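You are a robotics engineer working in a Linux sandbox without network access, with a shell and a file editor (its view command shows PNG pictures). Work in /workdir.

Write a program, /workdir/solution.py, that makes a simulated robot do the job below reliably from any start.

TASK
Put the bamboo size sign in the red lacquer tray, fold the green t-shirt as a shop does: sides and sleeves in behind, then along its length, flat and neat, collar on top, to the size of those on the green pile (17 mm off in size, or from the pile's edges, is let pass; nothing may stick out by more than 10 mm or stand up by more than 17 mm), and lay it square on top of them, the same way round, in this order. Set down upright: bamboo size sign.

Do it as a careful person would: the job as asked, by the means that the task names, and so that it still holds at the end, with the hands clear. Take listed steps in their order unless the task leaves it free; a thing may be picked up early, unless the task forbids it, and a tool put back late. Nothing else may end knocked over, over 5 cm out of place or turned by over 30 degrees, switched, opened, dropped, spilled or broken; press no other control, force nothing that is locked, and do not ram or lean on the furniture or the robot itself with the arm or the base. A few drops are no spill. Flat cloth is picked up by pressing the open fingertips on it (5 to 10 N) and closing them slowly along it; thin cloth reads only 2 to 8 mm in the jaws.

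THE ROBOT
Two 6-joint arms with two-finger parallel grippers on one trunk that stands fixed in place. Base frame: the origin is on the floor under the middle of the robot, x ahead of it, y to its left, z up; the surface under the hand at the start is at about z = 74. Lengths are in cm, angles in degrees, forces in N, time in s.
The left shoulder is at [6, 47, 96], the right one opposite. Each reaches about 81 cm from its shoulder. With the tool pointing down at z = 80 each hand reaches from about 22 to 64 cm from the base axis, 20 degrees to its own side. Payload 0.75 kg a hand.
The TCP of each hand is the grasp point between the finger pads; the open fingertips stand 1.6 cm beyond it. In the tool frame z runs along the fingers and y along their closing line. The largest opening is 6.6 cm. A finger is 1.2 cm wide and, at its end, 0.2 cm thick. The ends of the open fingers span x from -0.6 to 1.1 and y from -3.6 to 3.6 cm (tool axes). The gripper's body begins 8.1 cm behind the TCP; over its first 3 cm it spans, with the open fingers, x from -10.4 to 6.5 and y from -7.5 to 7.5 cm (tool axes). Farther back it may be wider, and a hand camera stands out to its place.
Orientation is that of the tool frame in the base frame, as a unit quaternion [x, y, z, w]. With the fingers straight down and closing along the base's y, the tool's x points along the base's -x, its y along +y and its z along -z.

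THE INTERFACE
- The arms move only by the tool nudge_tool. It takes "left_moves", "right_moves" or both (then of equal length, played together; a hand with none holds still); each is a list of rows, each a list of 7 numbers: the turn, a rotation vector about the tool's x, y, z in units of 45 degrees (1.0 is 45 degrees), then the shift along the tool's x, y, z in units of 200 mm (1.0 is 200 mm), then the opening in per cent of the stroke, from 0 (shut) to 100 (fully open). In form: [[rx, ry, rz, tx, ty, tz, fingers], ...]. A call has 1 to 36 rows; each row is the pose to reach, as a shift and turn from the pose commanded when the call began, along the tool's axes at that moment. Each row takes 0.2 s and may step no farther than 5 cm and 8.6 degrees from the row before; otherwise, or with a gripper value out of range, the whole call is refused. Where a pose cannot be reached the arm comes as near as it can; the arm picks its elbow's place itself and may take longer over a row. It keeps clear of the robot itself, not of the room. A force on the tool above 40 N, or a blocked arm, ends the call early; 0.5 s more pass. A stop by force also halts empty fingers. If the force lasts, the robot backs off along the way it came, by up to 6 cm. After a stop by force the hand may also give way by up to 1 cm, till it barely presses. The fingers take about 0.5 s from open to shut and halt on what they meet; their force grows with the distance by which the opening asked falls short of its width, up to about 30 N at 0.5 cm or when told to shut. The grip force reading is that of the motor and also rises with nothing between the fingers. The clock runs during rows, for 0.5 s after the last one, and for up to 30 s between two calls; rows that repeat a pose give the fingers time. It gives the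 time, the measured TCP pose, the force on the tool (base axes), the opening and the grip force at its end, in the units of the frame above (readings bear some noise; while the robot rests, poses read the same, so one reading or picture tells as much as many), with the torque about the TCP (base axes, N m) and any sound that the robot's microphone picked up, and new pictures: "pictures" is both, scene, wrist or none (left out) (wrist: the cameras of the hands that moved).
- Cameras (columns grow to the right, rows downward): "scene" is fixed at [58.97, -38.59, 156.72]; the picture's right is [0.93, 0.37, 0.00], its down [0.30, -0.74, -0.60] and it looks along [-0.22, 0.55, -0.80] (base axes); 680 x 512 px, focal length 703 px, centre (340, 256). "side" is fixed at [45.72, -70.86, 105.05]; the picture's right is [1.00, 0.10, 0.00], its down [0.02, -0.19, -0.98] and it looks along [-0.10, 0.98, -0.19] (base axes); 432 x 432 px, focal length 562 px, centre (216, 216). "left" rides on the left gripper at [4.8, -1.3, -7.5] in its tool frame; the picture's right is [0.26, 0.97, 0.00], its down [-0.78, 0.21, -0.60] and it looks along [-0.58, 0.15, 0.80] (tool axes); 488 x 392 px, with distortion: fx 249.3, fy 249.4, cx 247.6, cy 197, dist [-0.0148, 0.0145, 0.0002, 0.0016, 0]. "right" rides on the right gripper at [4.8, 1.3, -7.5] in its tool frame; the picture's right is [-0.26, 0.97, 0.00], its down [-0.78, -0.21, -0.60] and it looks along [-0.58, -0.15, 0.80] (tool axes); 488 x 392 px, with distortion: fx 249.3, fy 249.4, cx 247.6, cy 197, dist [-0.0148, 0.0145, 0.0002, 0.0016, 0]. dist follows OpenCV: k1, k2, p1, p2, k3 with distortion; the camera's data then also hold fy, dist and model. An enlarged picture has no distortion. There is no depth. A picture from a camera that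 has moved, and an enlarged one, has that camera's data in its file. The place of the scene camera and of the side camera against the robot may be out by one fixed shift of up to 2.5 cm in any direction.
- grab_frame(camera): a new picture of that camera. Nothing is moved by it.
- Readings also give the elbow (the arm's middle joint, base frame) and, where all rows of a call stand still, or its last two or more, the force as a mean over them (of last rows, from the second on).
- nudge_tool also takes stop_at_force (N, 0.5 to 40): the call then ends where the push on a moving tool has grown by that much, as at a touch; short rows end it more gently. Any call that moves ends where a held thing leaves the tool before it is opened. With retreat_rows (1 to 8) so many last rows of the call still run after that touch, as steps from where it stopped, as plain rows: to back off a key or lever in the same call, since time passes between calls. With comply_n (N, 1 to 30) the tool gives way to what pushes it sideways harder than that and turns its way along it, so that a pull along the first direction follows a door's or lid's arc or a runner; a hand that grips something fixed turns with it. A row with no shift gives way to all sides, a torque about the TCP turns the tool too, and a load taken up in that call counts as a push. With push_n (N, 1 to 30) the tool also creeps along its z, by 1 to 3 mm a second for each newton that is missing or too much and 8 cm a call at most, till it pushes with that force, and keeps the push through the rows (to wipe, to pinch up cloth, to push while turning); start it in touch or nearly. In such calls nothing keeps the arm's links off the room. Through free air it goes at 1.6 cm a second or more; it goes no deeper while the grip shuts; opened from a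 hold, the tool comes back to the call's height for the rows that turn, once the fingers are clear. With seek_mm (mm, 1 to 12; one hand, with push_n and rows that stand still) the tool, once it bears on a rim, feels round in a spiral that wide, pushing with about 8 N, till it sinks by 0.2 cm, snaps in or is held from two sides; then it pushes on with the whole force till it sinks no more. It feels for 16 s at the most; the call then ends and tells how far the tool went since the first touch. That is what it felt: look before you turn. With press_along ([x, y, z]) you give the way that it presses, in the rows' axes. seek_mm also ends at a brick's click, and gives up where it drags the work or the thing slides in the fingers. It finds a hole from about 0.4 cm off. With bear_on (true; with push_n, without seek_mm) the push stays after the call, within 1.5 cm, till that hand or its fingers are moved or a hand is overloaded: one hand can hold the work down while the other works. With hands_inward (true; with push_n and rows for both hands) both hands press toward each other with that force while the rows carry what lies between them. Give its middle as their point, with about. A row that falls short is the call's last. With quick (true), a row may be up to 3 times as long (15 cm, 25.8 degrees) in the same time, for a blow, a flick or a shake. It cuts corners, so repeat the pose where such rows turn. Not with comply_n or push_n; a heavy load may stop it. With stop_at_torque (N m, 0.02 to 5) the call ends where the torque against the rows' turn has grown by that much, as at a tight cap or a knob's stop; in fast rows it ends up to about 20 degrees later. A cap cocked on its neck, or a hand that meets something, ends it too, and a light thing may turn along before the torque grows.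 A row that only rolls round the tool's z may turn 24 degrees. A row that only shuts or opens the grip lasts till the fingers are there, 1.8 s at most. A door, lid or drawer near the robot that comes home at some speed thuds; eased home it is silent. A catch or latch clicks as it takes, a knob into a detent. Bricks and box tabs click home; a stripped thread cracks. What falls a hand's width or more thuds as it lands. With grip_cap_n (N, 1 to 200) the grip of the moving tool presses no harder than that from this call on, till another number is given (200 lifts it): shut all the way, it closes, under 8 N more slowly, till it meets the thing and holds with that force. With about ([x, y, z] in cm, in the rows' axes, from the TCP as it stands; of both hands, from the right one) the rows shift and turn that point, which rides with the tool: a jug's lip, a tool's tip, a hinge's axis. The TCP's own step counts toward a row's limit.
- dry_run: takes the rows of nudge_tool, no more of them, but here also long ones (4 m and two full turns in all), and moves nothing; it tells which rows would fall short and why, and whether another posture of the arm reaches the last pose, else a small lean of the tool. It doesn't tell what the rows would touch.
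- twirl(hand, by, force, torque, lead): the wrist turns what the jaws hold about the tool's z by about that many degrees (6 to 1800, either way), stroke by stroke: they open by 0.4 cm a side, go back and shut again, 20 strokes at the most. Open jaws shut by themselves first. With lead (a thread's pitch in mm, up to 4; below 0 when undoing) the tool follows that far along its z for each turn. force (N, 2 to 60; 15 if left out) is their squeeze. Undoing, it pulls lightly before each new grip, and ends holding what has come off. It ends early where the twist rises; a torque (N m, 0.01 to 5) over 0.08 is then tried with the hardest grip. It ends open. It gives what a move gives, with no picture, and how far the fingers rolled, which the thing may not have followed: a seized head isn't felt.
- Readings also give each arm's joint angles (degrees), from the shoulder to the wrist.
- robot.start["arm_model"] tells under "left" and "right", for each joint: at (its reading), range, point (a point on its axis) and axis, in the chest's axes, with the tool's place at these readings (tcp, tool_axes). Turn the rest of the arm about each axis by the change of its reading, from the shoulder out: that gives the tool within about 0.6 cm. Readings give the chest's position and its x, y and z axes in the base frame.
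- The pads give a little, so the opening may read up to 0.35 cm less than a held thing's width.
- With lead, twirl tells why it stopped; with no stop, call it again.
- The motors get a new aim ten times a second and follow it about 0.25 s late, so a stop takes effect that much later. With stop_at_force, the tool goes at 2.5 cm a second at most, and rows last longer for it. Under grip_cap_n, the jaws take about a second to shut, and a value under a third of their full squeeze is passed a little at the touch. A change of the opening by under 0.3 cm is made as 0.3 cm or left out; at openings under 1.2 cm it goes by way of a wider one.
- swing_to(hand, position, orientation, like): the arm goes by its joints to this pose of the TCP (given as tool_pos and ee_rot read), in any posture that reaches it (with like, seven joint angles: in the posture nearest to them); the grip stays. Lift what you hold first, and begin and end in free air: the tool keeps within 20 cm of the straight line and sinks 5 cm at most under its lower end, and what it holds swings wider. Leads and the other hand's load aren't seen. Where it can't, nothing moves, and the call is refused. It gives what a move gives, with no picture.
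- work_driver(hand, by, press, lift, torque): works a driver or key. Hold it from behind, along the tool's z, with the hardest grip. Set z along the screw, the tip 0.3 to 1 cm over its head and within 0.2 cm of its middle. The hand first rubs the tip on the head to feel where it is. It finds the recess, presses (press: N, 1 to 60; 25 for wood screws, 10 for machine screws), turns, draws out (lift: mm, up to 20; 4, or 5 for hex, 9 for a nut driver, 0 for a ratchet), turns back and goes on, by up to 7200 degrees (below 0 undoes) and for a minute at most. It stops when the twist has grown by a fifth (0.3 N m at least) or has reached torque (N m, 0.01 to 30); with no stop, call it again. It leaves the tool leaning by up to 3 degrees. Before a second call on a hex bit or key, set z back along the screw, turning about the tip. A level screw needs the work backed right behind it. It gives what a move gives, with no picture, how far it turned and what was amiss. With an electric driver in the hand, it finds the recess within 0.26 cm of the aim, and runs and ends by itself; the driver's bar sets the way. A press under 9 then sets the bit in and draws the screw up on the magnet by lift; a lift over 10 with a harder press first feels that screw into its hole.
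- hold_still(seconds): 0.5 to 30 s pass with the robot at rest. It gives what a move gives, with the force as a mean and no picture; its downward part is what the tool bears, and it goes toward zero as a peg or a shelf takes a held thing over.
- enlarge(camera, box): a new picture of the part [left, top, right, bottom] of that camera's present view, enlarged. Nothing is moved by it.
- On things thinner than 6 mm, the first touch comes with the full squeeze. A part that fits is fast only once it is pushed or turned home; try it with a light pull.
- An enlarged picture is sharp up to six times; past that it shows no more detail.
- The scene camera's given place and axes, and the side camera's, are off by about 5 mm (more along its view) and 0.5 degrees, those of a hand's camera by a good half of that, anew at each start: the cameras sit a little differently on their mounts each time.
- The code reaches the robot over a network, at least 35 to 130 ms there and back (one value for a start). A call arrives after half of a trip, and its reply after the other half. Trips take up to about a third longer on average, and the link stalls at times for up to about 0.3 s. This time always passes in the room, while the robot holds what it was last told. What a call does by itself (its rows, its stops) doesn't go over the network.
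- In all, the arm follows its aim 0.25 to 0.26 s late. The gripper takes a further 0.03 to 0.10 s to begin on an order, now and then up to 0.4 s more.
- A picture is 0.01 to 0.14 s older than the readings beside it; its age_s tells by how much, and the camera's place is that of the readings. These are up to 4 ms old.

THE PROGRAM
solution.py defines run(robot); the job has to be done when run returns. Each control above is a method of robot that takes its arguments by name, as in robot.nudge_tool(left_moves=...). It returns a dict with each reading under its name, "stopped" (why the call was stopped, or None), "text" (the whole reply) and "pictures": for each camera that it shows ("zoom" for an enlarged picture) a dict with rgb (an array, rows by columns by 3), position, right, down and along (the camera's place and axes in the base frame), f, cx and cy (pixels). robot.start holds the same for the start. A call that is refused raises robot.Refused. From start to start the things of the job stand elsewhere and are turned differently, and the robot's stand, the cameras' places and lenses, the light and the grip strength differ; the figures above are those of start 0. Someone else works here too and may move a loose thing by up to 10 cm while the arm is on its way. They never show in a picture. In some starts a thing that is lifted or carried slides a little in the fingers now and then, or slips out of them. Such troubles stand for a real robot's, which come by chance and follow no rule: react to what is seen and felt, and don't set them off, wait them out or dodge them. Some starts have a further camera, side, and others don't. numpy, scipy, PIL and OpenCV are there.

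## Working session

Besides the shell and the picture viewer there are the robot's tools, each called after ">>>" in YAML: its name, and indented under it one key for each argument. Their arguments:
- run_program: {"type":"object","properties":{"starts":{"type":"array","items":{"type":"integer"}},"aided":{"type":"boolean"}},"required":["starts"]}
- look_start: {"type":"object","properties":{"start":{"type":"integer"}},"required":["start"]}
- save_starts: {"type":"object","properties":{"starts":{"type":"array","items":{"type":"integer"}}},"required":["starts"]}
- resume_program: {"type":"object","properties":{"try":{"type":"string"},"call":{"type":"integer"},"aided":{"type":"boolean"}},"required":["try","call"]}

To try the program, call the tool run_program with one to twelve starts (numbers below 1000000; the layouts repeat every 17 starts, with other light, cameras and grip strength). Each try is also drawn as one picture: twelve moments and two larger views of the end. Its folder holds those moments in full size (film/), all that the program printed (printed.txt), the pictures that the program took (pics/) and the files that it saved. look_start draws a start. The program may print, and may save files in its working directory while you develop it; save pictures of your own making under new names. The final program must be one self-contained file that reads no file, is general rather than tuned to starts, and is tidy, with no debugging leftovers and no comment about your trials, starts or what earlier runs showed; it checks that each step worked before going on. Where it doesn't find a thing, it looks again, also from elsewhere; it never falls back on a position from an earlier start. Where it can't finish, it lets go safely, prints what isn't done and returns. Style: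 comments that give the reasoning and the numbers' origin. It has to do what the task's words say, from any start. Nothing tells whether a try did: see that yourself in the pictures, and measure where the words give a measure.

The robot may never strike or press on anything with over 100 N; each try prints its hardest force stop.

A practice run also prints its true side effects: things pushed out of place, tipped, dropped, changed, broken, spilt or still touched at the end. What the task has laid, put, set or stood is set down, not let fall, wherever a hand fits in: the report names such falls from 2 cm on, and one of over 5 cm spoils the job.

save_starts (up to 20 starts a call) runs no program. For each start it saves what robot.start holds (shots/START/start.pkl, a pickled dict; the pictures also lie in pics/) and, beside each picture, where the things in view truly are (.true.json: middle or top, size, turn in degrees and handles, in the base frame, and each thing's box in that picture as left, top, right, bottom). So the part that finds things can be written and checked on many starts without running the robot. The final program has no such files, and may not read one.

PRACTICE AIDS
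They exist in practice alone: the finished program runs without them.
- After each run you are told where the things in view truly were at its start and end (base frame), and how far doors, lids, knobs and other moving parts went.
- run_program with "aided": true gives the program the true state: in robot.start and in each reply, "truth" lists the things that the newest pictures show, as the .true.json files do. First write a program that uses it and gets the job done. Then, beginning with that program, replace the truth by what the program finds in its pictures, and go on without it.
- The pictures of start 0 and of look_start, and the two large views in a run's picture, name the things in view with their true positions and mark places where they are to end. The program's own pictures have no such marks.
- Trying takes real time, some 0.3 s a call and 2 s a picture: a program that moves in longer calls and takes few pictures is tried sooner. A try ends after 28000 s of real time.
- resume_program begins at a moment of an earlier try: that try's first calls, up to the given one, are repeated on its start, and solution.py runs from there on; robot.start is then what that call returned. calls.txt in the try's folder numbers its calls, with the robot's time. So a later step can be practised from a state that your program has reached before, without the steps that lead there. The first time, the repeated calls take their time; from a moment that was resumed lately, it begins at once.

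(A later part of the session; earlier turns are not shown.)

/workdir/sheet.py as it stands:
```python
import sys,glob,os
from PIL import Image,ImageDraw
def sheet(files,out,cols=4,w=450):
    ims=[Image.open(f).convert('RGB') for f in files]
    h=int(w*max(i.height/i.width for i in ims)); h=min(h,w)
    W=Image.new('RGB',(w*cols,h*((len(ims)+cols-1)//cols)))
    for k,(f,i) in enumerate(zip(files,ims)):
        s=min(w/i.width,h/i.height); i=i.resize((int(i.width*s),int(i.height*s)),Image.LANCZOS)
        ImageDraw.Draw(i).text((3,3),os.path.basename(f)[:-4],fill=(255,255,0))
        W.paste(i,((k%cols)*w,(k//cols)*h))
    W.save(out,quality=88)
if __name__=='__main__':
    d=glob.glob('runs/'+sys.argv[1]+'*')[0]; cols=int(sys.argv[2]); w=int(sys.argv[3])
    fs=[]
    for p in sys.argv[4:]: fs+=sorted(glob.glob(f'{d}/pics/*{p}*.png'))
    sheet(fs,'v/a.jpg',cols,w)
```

```bash
cd /workdir; python3 -c "
from sheet import *
fs=[]
for s in (0,5,39,56,44,29):
    fs+=(sorted(glob.glob(f'runs/005_start{s}/pics/*side.png'))*6)[2:8]
sheet(fs,'v/a.jpg',6,330)
"; grep -h -E "UNREACH|TEXT" runs/005*/log.txt | cut -c1-200
```

```text
Traceback (most recent call last):
  File "<string>", line 6, in <module>
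    sheet(fs,'v/a.jpg',6,330)
    ~~~~~^^^^^^^^^^^^^^^^^^^^
  File "/workdir/sheet.py", line 5, in sheet
    h=int(w*max(i.height/i.width for i in ims)); h=min(h,w)
            ~~~^^^^^^^^^^^^^^^^^^^^^^^^^^^^^^^
ValueError: max() iterable argument is empty
grep: runs/005*/log.txt: No such file or directory
```

View /workdir/v/a.jpg

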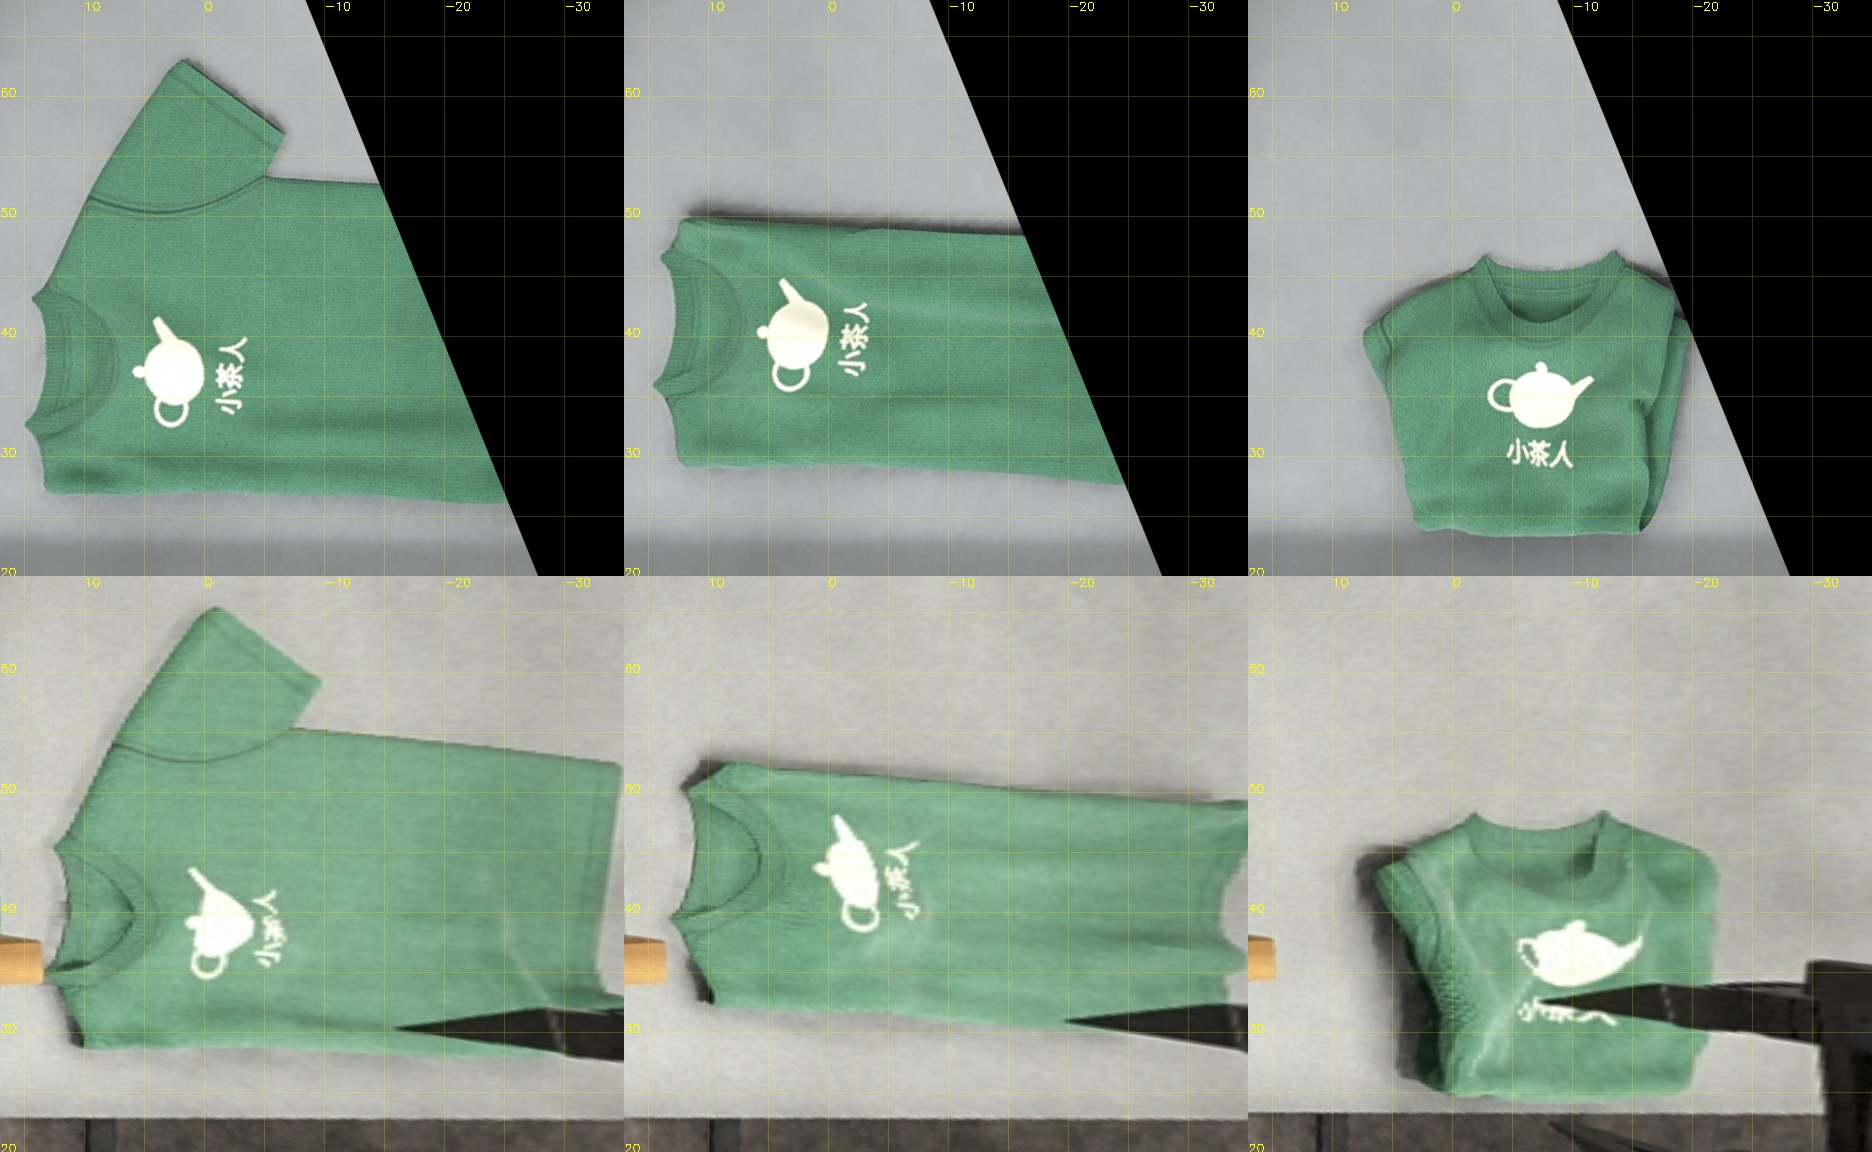

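```bash
cd /workdir; python3 -c "
from sheet import *
fs=[]
for s in (0,5,39,56,44,29):
    fs+=(sorted(glob.glob(f'runs/006_start{s}/pics/*side.png'))*6)[2:8]
sheet(fs,'v/a.jpg',6,330)
"; grep -h -E "UNREACH|TEXT" runs/006*/log.txt | cut -c1-100; for s in 0 5 39 56 44 29; do echo $s; grep -A2 -E "close" runs/006_start$s/log.txt | grep -o "w=.*" | tr '\n' ' '; echo; grep SHIRT runs/006_start$s/log.txt | sed -n 5p; done
```

```text
   TEXT ["left joints allow a turn about the tool's z of: [140.0, -80.0]", "right joints allow a tur
UNREACH right [41.86755461 14.23653653 76.        ]
   TEXT ["left joints allow a turn about the tool's z of: [150.0, -90.0]", "right joints allow a tur
   TEXT ["left joints allow a turn about the tool's z of: [140.0, -90.0]", "right joints allow a tur
UNREACH right [44.05955603 14.63106665 76.        ]
   TEXT ["left joints allow a turn about the tool's z of: [140.0, -200.0]", "right joints allow a tu
UNREACH right [45.53686217 11.5963467  78.        ]
UNREACH right [45.29792328 14.58681626 76.        ]
0
w=0.35 g=29.7 w=0.43 g=9.2 w=0.32 g=30.2 w=0.26 g=30.4 w=2.46 g=0.1 w=2.44 g=0.4 w=0.0 g=23.6 w=0.67 g=7.5 
SHIRT {'own_corners': [[38.1, 15.0, 74.2], [32.6, 13.2, 74.2], [45.1, -17.7, 74.1], [40.3, -19.5, 74.5]], 'neck': [39.4, -27.4, 74.2], 'top_z': 77.6, 'lies_open': 0.41}
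5
w=0.52 g=7.8 w=0.48 g=7.8 w=0.41 g=7.2 w=0.44 g=7.5 w=0.52 g=5.2 w=0.67 g=7.2 
SHIRT {'own_corners': [[37.7, 14.0, 74.6], [38.0, 13.2, 74.1], [34.4, -21.5, 74.1], [37.6, -19.8, 74.9]], 'neck': [39.8, -28.4, 74.2], 'top_z': 77.3, 'lies_open': 0.43}
39
w=0.39 g=9.6 w=0.47 g=8.4 w=0.35 g=26.7 w=0.35 g=27.1 w=0.0 g=0.7 w=0.43 g=7.6 w=0.0 g=0.1 w=0.43 g=7.2 
SHIRT {'own_corners': [[36.1, 13.5, 74.3], [39.1, 11.9, 74.1], [39.0, -21.8, 74.1], [38.5, -20.6, 75.0]], 'neck': [38.5, -28.7, 74.2], 'top_z': 77.0, 'lies_open': 0.37}
56
w=0.55 g=5.8 w=0.0 g=25.0 w=0.59 g=5.9 w=0.55 g=7.4 w=0.0 g=25.3 w=0.55 g=8.6 
SHIRT {'own_corners': [[40.2, 15.5, 74.2], [37.6, 10.6, 74.2], [22.2, -12.6, 74.1], [43.5, -18.1, 74.1]], 'neck': [42.1, -27.0, 74.2], 'top_z': 77.7, 'lies_open': 0.49}
44
w=2.38 g=0.1 w=2.21 g=1.0 w=0.36 g=24.8 w=0.42 g=3.1 w=0.34 g=25.0 w=0.31 g=24.5 w=0.48 g=24.8 w=0.73 g=16.1 
SHIRT {'own_corners': [[38.8, 13.9, 74.2], [33.2, 12.7, 74.1], [44.6, -20.7, 74.1], [34.5, -20.5, 74.4]], 'neck': [39.6, -29.1, 74.2], 'top_z': 76.3, 'lies_open': 0.5}
29
w=0.38 g=10.9 w=0.4 g=12.8 w=0.27 g=33.5 w=0.49 g=4.8 w=3.44 g=1.9 w=3.63 g=0.0 w=0.0 g=24.4 w=0.82 g=6.1 
SHIRT {'own_corners': [[37.8, 13.5, 74.2], [33.8, 11.9, 74.2], [33.7, -21.3, 74.1], [37.1, -21.1, 74.9]], 'neck': [40.6, -29.3, 74.2], 'top_z': 77.0, 'lies_open': 0.45}
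```

View /workdir/v/a.jpg

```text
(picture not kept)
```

```bash
cd /workdir && ls -la && cat lib0.py lib1.py && cat e4.py
```

```text
total 80
drwxr-xr-x  7 agent agent 4096 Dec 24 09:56 .
drwxr-xr-x 22 root  root  4096 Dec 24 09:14 ..
-rw-r--r--  1 agent agent 1473 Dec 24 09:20 e1.py
-rw-r--r--  1 agent agent 2017 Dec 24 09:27 e2.py
-rw-r--r--  1 agent agent 2769 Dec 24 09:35 e3.py
-rw-r--r--  1 agent agent 3391 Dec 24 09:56 e4.py
-rw-r--r--  1 agent agent  460 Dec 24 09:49 kin.py
-rw-r--r--  1 agent agent 4139 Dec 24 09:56 lib0.py
-rw-r--r--  1 agent agent 2365 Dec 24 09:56 lib1.py
drwxr-xr-x  2 agent agent 4096 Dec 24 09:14 pics
drwxr-xr-x 14 agent agent 4096 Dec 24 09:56 runs
-rw-r--r--  1 agent agent  778 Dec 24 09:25 sheet.py
drwxr-xr-x 39 agent agent 4096 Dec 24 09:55 shots
-rw-r--r--  1 agent agent 9895 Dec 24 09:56 solution.py
drwxr-xr-x  3 agent agent 4096 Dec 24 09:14 start0
drwxr-xr-x  2 agent agent 4096 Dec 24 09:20 v
-rw-r--r--  1 agent agent 1784 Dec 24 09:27 vis.py
import numpy as np, pickle, os, time
from scipy.spatial.transform import Rotation as Rot, Slerp
_f=open('log.txt','w') if 'runs' in os.getcwd() else None
def log(*a): print(*a,file=_f,flush=True)
HANDS=('left','right')
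SH={'left':np.array([6.,47,96]),'right':np.array([6.,-47,96])}
DOWN=np.diag([-1.,1,-1])
def Rz(a): return Rot.from_euler('z',a,degrees=True).as_matrix()
def ori(yaw=0,tilt=0,az=None):
    """fingers lean by tilt toward azimuth az; closing line is at yaw+90"""
    if az is None: az=yaw
    ax=Rz(az)@np.array([0,-1.,0])
    return Rot.from_rotvec(ax*np.radians(tilt)).as_matrix()@Rz(yaw)@DOWN
def azim(h,p): return np.degrees(np.arctan2(p[1]-SH[h][1],p[0]-SH[h][0]))
class Bot:
    def __init__(s,robot):
        s.r=robot; s.last=robot.start; s.log=[('start',robot.start,None)]
        s.cmd={h:s.meas(h) for h in HANDS}
        s.open={h:(100. if s.last[h+'_width']>6 else 0 if s.last[h+'_gripper_force']>8 else s.last[h+'_width']/6.6*100) for h in HANDS}
        s.t0=time.time()
    def meas(s,h): return np.array(s.last[h+'_tool_pos'],float),Rot.from_quat(s.last[h+'_ee_rot']).as_matrix()
    def save(s):
        pickle.dump(s.log,open('log.pkl','wb'))
    def note(s,tag,rep,hands=()):
        s.log.append((tag,rep,dict(s.cmd)))
        if 'left_tool_pos' in rep or 'right_tool_pos' in rep: s.last={**s.last,**rep}
        o=f"[{len(s.log)-1}] {tag} t={rep.get('time')} stop={rep.get('stopped')}"
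        for h in hands:
            p,R=s.meas(h)
            o+=f"\n    {h[0]} p={p.round(2)} d={(p-s.cmd[h][0]).round(2)} dr={np.degrees(Rot.from_matrix(R@s.cmd[h][1].T).as_rotvec()).round(1)} F={s.last[h+'_force']} w={s.last[h+'_width']} g={s.last[h+'_gripper_force']}"
        log(o)
    def pic(s,*cams,tag=''):
        out={}
        for c in cams:
            rep=s.r.grab_frame(camera=c); s.log.append(('pic '+tag,rep,dict(s.cmd))); out.update(rep['pictures']); s.truth=rep.get('truth')
        return out
    def rows(s,paths,tag='',**kw):
        n=len(next(iter(paths.values())))
        for i in range(0,n,36):
            a={}
            for h,P in paths.items():
                p0,R0=s.cmd[h]
                a[h+'_moves']=[[*map(float,Rot.from_matrix(R0.T@R).as_rotvec()/np.radians(45)),*map(float,R0.T@(p-p0)/20),float(np.clip(o,0,100))] for p,R,o in P[i:i+36]]
            rep=s.r.nudge_tool(**a,**kw)
            for h,P in paths.items():
                p,R,o=P[i:i+36][-1]; s.cmd[h]=(p,R); s.open[h]=o
            s.note(tag,rep,list(paths))
            if rep['stopped']:
                log('   TEXT',[l for l in rep['text'].split('\n') if not l.startswith(('left_','right_','chest','time'))])
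                for h in paths: s.cmd[h]=s.meas(h)
            if rep['stopped']: break
        return rep
    def swing(s,h,p,R):
        rep=s.r.swing_to(hand=h,position=list(map(float,p)),orientation=list(map(float,Rot.from_matrix(R).as_quat())),like=s.last[h+'_joint angles'])
        s.cmd[h]=(p,R); s.note('swing',rep,[h])
    def go(s,tag='',speed=15,turn=35,hold=0,n=None,left=None,right=None,**kw):
        W={h:(w if isinstance(w,list) else [w]) for h,w in (('left',left),('right',right)) if w is not None}
        cur={h:(*s.cmd[h],s.open[h]) for h in W}; paths={h:[] for h in W}
        for k in range(len(next(iter(W.values())))):
            nxt={}
            m=1
            for h in W:
                w=tuple(W[h][k])+(None,)*3
                nxt[h]=tuple(c if v is None else (np.array(v,float)) for v,c in zip(w,cur[h]))
                m=max(m,np.linalg.norm(nxt[h][0]-cur[h][0])/(speed*.2),np.degrees(Rot.from_matrix(cur[h][1].T@nxt[h][1]).magnitude())/(turn*.2))
            m=int(np.ceil(max(m,n or 1)))
            for h in W:
                rv=Rot.from_matrix(cur[h][1].T@nxt[h][1]).as_rotvec()
                for t in np.arange(1,m+1)/m:
                    paths[h].append((cur[h][0]+t*(nxt[h][0]-cur[h][0]),cur[h][1]@Rot.from_rotvec(rv*t).as_matrix(),cur[h][2]+t*(nxt[h][2]-cur[h][2])))
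            cur=nxt
        for h in W: paths[h]+=[paths[h][-1]]*hold
        return s.rows(paths,tag,**kw)
def run(robot):
    b=Bot(robot)
    try: job(b)
    finally: b.save()
TABLE=74.0
def A(*v): return np.array(v,float)
def unit(v): return v/np.linalg.norm(v)
def dirv(a): return A(np.cos(np.radians(a)),np.sin(np.radians(a)),0)
def ang(v): return np.degrees(np.arctan2(v[1],v[0]))
UP=A(0,0,1)
def slack(h,tip,R):
    w=np.asarray(tip)-21.6*R[:,2]-SH[h]; r=np.hypot(w[0],w[1]); d=np.linalg.norm(w)
    if w[2]>9: return 60.3-d
    return 30.25+np.sqrt(max(900-(w[2]-4.6)**2,0))-r
def lean(h,tip,yaw,az=None,tmin=0,margin=1.0):
    if az is None: az=azim(h,tip)
    for t in np.arange(tmin,75,1.):
        R=ori(yaw,t,az)
        if slack(h,tip,R)>=margin: return R
    log('UNREACHABLE',h,np.round(tip,1)); return ori(yaw,50,az)
def T(tip,R,o=None): return (np.asarray(tip,float)-1.6*R[:,2],R,o)
def tipof(b,h):
    p,R=b.meas(h); return p+1.6*R[:,2]
def at(p,z): return A(p[0],p[1],z)
def thing(b,name): return [t for t in b.truth if t['name']==name][0]
def shirt(b):
    t=thing(b,'green t-shirt'); log('SHIRT',{k:t[k] for k in ('own_corners','neck','top_z','lies_open')})
    c=np.array(t['own_corners']); hem=(c[0]+c[1])/2; a=unit(at(np.array(t['neck'])-hem,0))
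    return at(hem,TABLE),a,np.cross(UP,a),c
def pinch(b,G,o=60,force=8,close=True,z=TABLE):
    b.go('over',speed=22,turn=40,**{h:[T(at(p,z+6),R,o),T(at(p,z+1.2),R,o)] for h,(p,R) in G.items()})
    aim={h:at(p-(tipof(b,h)-p),z-0.7) for h,(p,R) in G.items()}
    for k in range(4):
        b.go('press',speed=5,hold=2,**{h:T(aim[h],G[h][1],o) for h in G})
        F={h:b.last[h+'_mean force'][2] for h in G}
        if min(F.values())>force-1.5: break
        for h in G: aim[h][2]-=np.clip((force+.5-F[h])/10,0,.7)
    if close:
        b.go('close',n=7,**{h:(None,None,0) for h in G})
        if b.last['stopped']: b.go('close',n=2,**{h:(None,None,0) for h in G})
def follow(b,tag,P,yaw,speed=10,**kw):
    W={}
    for h in P:
        y=yaw[h] if isinstance(yaw[h],list) else [yaw[h]]*len(P[h])
        W[h]=[T(p,lean(h,p,yy)) for p,yy in zip(P[h],y)]
    b.go(tag,speed=speed,**W,**kw)
def release(b,hands=HANDS,o=45,up=7):
    b.go('release',speed=12,n=3,**{h:[(None,None,o),(b.cmd[h][0]+up*UP,None,o)] for h in hands})
def park(b):
    b.go('park',speed=24,turn=42,left=T([38,22,102],ori(-40)),right=T([33,-30,100],ori(30)))
def snap(b,*c):
    b.pic(*(c or ('scene','side'))); return shirt(b)
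def startno(): return int(os.getcwd().split('start')[-1].split('_')[0])
def park(b):
    b.go('park',speed=24,turn=42,left=T([40,18,98],ori(-80,0),100),right=T([40,-34,98],ori(80,0),100))
def touch(b,G,o,force=5):
    b.go('over',speed=22,turn=40,**{h:[T(at(p,TABLE+6),R,o),T(at(p,TABLE+1.2),R,o),T(at(p,TABLE-.2),R,o)] for h,(p,R) in G.items()})
def turn(b,o):
    O,a,l,c=shirt(b); t0=ang(a)
    C=O+22.5*a
    P={'right':O+33*a-12*l,'left':O+7*a+11*l}
    yaw={'left':-10,'right':80}
    G={h:(P[h],lean(h,at(P[h],73),yaw[h])) for h in P}
    touch(b,G,o,4)
    th=np.linspace(t0,-90,11)
    cy=np.interp(-th,[-t0,-t0+12,60,90],[C[1],min(C[1],-11),-11,-8]); cx=np.interp(-th,[-t0,20,55,90],[C[0],C[0],C[0]-3.5,min(C[0]-3.5,41)])
    W={h:[] for h in P}
    for t,x,y in list(zip(th,cx,cy)):
        for h in P:
            p=A(x,y,TABLE-.2)+Rz(t-t0)@(P[h]-C); W[h].append(T(p,lean(h,p-UP,yaw[h]+(t-t0)*.5)))
    b.go('turn',speed=14,turn=42,n=3,push_n=4,**W)
    b.go('up',speed=15,**{h:(b.cmd[h][0]+6*UP,) for h in P})
    park(b)
    for h in HANDS: b.swing(h,*b.cmd[h])
    return snap(b,'scene','left','right')
def under(b,H,S,out,drag,tilt,pull,o):
    G={'left':(H,lean('left',at(H,73),-90,-90)),'right':(S,lean('right',at(S,73),90,90))}
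    pinch(b,G,o=o)
    e=unit(H-S); W={}
    for h,sg in (('left',1),('right',-1)):
        W[h]=[]
        for u,z,k in [(-1,4,0),(-6,12,0),(-15,17.5,0),(-16.5,14,.5),(-8+min(drag,0),4.5,1),(-3+min(drag,0),2.2,1),(drag,1.2,1)]:
            p=G[h][0]+u*out+z*UP+sg*pull*e
            R=Rot.from_rotvec(np.cross(UP,out)*np.radians(tilt*k)).as_matrix()
            for t in range(60):
                if slack(h,p,R@ori(-90*sg,t))>1: break
            W[h].append(T(p,R@ori(-90*sg,t)))
    b.go('fold',speed=12,**W)
    release(b); park(b)
    return snap(b,'scene','side','left','right')
def half(b,h_,back,end,inset=6.5):
    t=thing(b,'green t-shirt'); c=np.array(t['own_corners']); neck=at(t['neck'],TABLE)
    O=at((c[0]+c[1])/2,TABLE); a=unit(neck-O); l=np.cross(UP,a); t0=ang(a)
    M=neck-22.2*a
    P={'left':M-inset*l,'right':M+inset*l}
    R0={'left':ori(t0+90,22),'right':ori(t0+90,0)}
    def pose(h,u,z):
        p=P[h]-u*a+z*UP
        for t in range(70):
            R=Rot.from_rotvec(l*np.radians(t)*(-1 if h=='left' else 1)).as_matrix()@R0[h]
            if slack(h,p-UP*.5,R)>.7: break
        else: log('UNREACH',h,p)
        return p,R
    pinch(b,{h:pose(h,0,0) for h in HANDS},o=65,force=9)
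    def seg(K,tag):
        b.go(tag,speed=10,**{h:[T(*pose(h,*k)) for k in K] for h in HANDS}); snap(b,'side')
    seg([(0,3),(-back*.4,h_*.8),(-back,h_)],'lift')
    mid=(-back+end-h_*.9)/2
    seg([(mid,h_)],'fwd')
    seg([(end-h_*.9,h_*.85)],'fwd')
    seg([(end-3,4),(end,2)],'lay')
    release(b); park(b); snap(b,'scene','side','left','right')
V={0:(14,9,19,0,.3,50),5:(17,13,13,20,.3,50),39:(11,7,21,0,0,60),56:(14,9,19,20,0,60),44:(19,15,10,0,.6,50),29:(15.5,11,16,20,.6,45)}
def job(b):
    b.truth=b.r.start['truth']
    h_,back,end,tilt,pull,o=V[startno()]
    b.go('look',speed=24,turn=42,left=T([36,14,104],ori(-50,0),100),right=T([38,-30,104],ori(50,0),100)); snap(b,'scene','left','right')
    O,a,l,c=turn(b,0)
    O,a,l,c=under(b,O+3.5*a-8.5*l,O+39.5*a-8.5*l,-l,max(2,(O-8.5*l)[0]-(30 if tilt else 28)),tilt,pull,o)
    e=unit(at(c[3]-c[0],0)); a=Rz(-13.9)@e; l=np.cross(UP,a); O=at(c[0],TABLE)-16.65*l
    under(b,O+3.5*a+8.5*l,O+39.5*a+8.5*l,l,0,tilt,pull,o)
    half(b,h_,back,end)
```

```bash
cd /workdir && cat vis.py sheet.py kin.py; ls runs; ls runs/006_start44 runs/006_start44/*/ | head -80
```

```text
import numpy as np, cv2, pickle, json
from PIL import Image
def project(cam,P):
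    P=np.asarray(P,float); d=P-np.asarray(cam['position'])
    z=d@np.asarray(cam['along']); z=np.where(z<1e-3,1e-3,z)
    x=d@np.asarray(cam['right'])/z; y=d@np.asarray(cam['down'])/z
    if 'dist' in cam and cam['dist'] is not None:
        k1,k2,p1,p2,k3=cam['dist']; r2=np.minimum(x*x+y*y,4)
        s=1+k1*r2+k2*r2*r2+k3*r2**3
        x,y=x*s+2*p1*x*y+p2*(r2+2*x*x),y*s+p1*(r2+2*y*y)+2*p2*x*y
    return np.stack([cam['f']*x+cam['cx'],cam.get('fy',cam['f'])*y+cam['cy']],-1)
def top(cam,z=74.3,x0=10,x1=80,y0=-50,y1=50,s=10,grid=True):
    X,Y=np.meshgrid(np.arange(x1,x0,-1/s),np.arange(y1,y0,-1/s),indexing='ij')
    uv=(project(cam,np.stack([X,Y,np.full_like(X,z)],-1))-0.5).astype(np.float32)
    im=cv2.remap(cam['rgb'],uv[...,0],uv[...,1],cv2.INTER_LINEAR)
    if grid:
        o=im.copy()
        for x in range(int(np.ceil(x0/5))*5,int(x1),5):
            r=int((x1-x)*s); cv2.line(o,(0,r),(im.shape[1],r),(255,255,0),1)
        for y in range(int(np.ceil(y0/5))*5,int(y1),5):
            c=int((y1-y)*s); cv2.line(o,(c,0),(c,im.shape[0]),(255,255,0),1)
        im=cv2.addWeighted(im,.8,o,.2,0)
        for x in range(int(np.ceil(x0/10))*10,int(x1),10): cv2.putText(im,str(x),(0,int((x1-x)*s)),0,.4,(255,255,0))
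        for y in range(int(np.ceil(y0/10))*10,int(y1),10): cv2.putText(im,str(y),(int((y1-y)*s),10),0,.4,(255,255,0))
    return im
def ray(cam,u,v):
    x=(u-cam['cx'])/cam['f']; y=(v-cam['cy'])/cam.get('fy',cam['f'])
    return np.asarray(cam['along'])+x*np.asarray(cam['right'])+y*np.asarray(cam['down'])
def hit(cam,u,v,z,ax=2):
    d=ray(cam,u,v); p=np.asarray(cam['position']); return p+d*(z-p[ax])/d[ax]
def start(i): return pickle.load(open(f'shots/{i}/start.pkl','rb'))
import sys,glob,os
from PIL import Image,ImageDraw
def sheet(files,out,cols=4,w=450):
    ims=[Image.open(f).convert('RGB') for f in files]
    h=int(w*max(i.height/i.width for i in ims)); h=min(h,w)
    W=Image.new('RGB',(w*cols,h*((len(ims)+cols-1)//cols)))
    for k,(f,i) in enumerate(zip(files,ims)):
        s=min(w/i.width,h/i.height); i=i.resize((int(i.width*s),int(i.height*s)),Image.LANCZOS)
        ImageDraw.Draw(i).text((3,3),os.path.basename(f)[:-4],fill=(255,255,0))
        W.paste(i,((k%cols)*w,(k//cols)*h))
    W.save(out,quality=88)
if __name__=='__main__':
    d=glob.glob('runs/'+sys.argv[1]+'*')[0]; cols=int(sys.argv[2]); w=int(sys.argv[3])
    fs=[]
    for p in sys.argv[4:]: fs+=sorted(glob.glob(f'{d}/pics/*{p}*.png'))
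    sheet(fs,'v/a.jpg',cols,w)
from lib0 import *
UPPER,FORE,HAND=30.59,30.0,19.97
def joints(h,p,R):
    w=p-HAND*R[:,2]-SH[h]; r=np.hypot(w[0],w[1]); d=min(np.linalg.norm(w),UPPER+FORE-1e-3)
    up=np.arctan2(w[2],r)+np.arccos((UPPER**2+d*d-FORE**2)/(2*UPPER*d))
    el=np.pi-np.arccos((UPPER**2+FORE**2-d*d)/(2*UPPER*FORE))
    yaw=np.arctan2(w[1],w[0])
    F=Rot.from_euler('ZY',[yaw,np.pi/2-up+el]).as_matrix()
    return np.degrees([yaw,up,el,*Rot.from_matrix(F.T@R).as_euler('ZYZ')])
002_start0
003_start0
003_start6
003_start7
004_start0
004_start12
006_start0
006_start29
006_start39
006_start44
006_start5
006_start56
runs/006_start44:
calls.txt
film
film.png
log.pkl
log.txt
pics
printed.txt
solution.py

runs/006_start44/film/:
00_0s.png
01_2s.png
02_17s.png
03_23s.png
04_34s.png
05_39s.png
06_54s.png
07_58s.png
08_71s.png
09_76s.png
10_86s.png
11_86s.png

runs/006_start44/pics/:
000_left.json
000_left.png
000_right.json
000_right.png
000_scene.json
000_scene.png
000_side.json
000_side.png
002_scene.json
002_scene.png
003_left.json
003_left.png
004_right.json
004_right.png
012_scene.json
012_scene.png
013_left.json
013_left.png
014_right.json
014_right.png
025_scene.json
025_scene.png
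026_side.json
026_side.png
027_left.json
027_left.png
028_right.json
028_right.png
038_scene.json
038_scene.png
039_side.json
039_side.png
040_left.json
040_left.png
041_right.json
041_right.png
048_side.json
048_side.png
050_side.json
050_side.png
052_side.json
052_side.png
055_side.json
055_side.png
059_scene.json
059_scene.png
060_side.json
060_side.png
061_left.json
061_left.png
062_right.json
062_right.png
```

View /workdir/runs/006_start44/film.png

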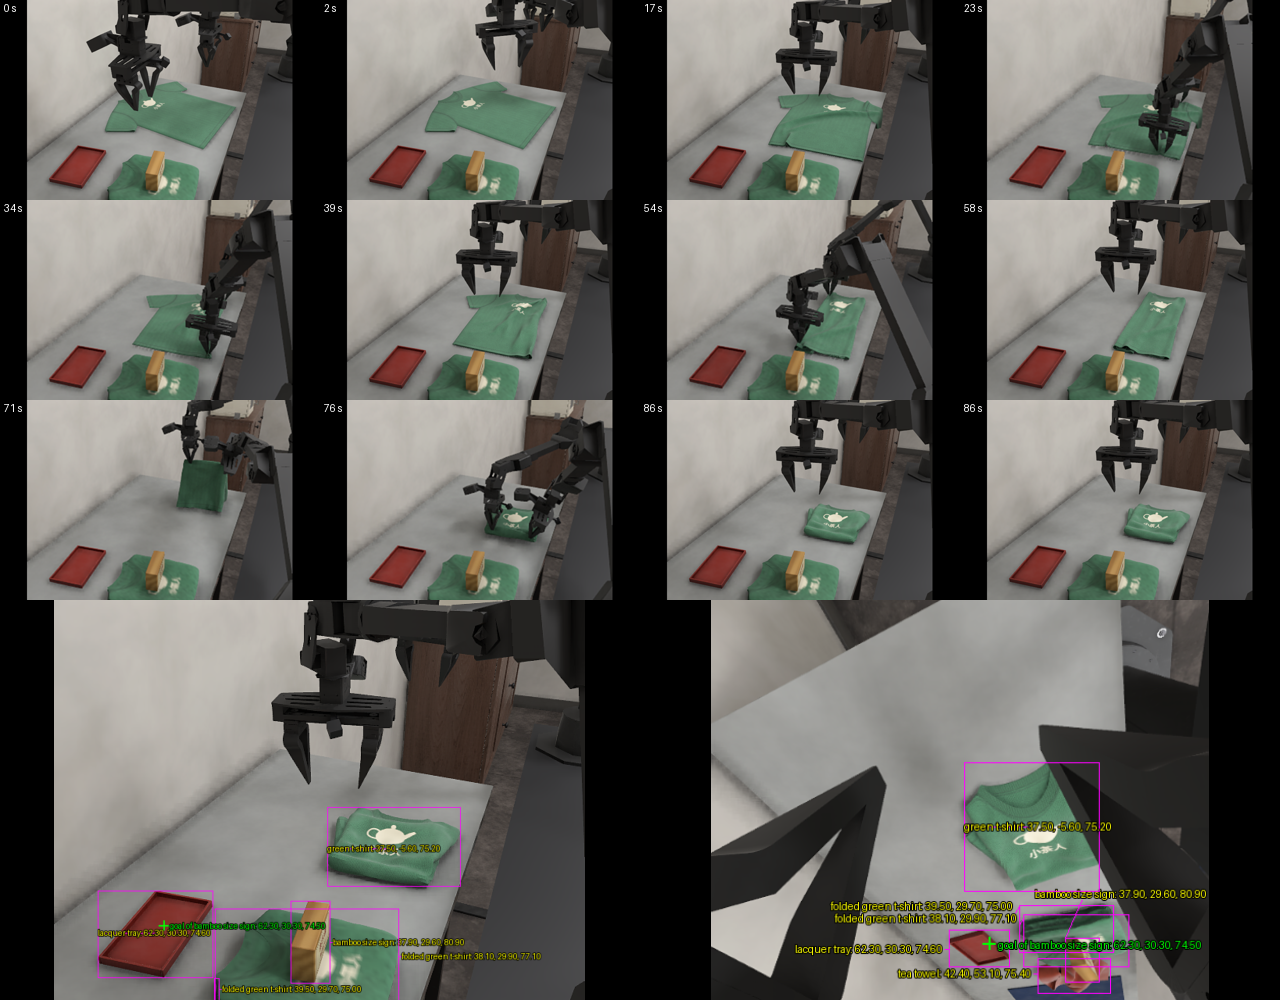

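View /workdir/start0/pics/000_scene.png

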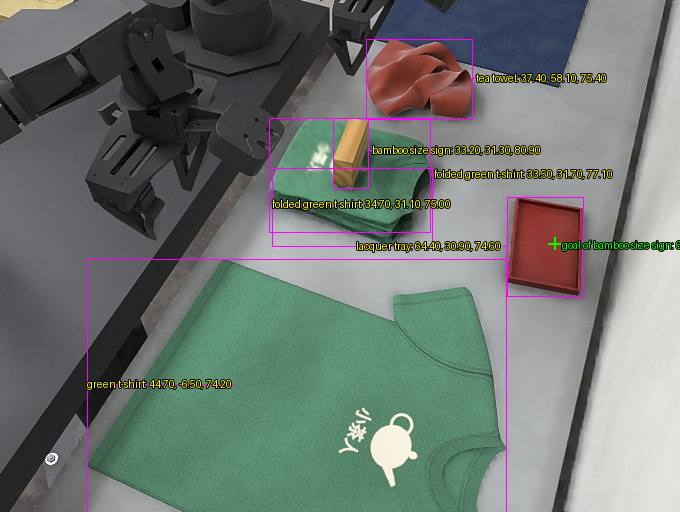

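```bash
cd /workdir && cat start0/pics/000_scene.json | head -40; cat shots/0/pics/000_scene.true.json; cat runs/006_start44/printed.txt | tail -40; python3 sheet.py 006_start44 4 450 scene side
```

```text
{"position": [58.97, -38.59, 156.72], "right": [0.9272, 0.3745, 0.0], "down": [0.3001, -0.743, -0.5982], "along": [-0.224, 0.5546, -0.8014], "f": 703.4, "cx": 340.0, "cy": 256.0, "age_s": 0.07}{"time_s": 0.0, "things": [{"name": "bamboo size sign", "centre": [33.2, 31.3, 80.9], "size": [9.0, 3.0, 5.5], "yaw": -83.0, "tilt": 0, "foot_top_z": [78.1, 83.7], "box": [333, 118, 368, 188]}, {"name": "red lacquer tray", "top": [64.4, 30.9, 74.5], "size": [14.4, 8.8], "yaw": -81.0}, {"name": "green t-shirt", "centre": [44.7, -6.5, 74.2], "corners": [[56.7, 18.5, 74.3], [21.9, 10.6, 74.2], [21.2, -22.7, 74.2], [55.7, -32.0, 74.3]], "top_z": 74.9, "own_corners": [[21.9, 10.6, 74.2], [21.2, -22.7, 74.2], [55.7, -32.0, 74.3], [56.7, 18.5, 74.3]], "lies_open": 1.0, "neck": [65.0, -6.9, 74.2], "box": [87, 259, 506, 512]}, {"name": "folded green t-shirt", "centre": [33.5, 31.7, 77.1], "size": [18.9, 22.9, 2.1], "yaw": -87.0, "tilt": 0, "foot_top_z": [76.1, 78.2], "box": [269, 118, 430, 232]}, {"name": "folded green t-shirt", "centre": [34.7, 31.1, 75.0], "size": [18.9, 22.9, 2.1], "yaw": -90.0, "tilt": 0, "foot_top_z": [73.8, 76.2], "box": [272, 168, 432, 246]}, {"name": "tea towel", "centre": [37.4, 58.1, 75.4], "corners": [[39.9, 66.6, 74.9], [26.9, 67.8, 74.7], [33.8, 47.5, 74.9], [45.7, 52.7, 75.5]], "top_z": 78.1, "own_corners": [[40.0, 56.5, 74.1], [45.5, 52.7, 74.1], [32.6, 50.9, 74.1], [26.9, 67.8, 74.7]], "lies_open": 0.37, "box": [366, 39, 472, 119]}, {"name": "lacquer tray", "centre": [64.4, 30.9, 74.6], "size": [15.6, 10.0, 1.3], "yaw": -81.0, "tilt": 0, "foot_top_z": [74.0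, 75.3], "box": [507, 197, 583, 296]}]}
```

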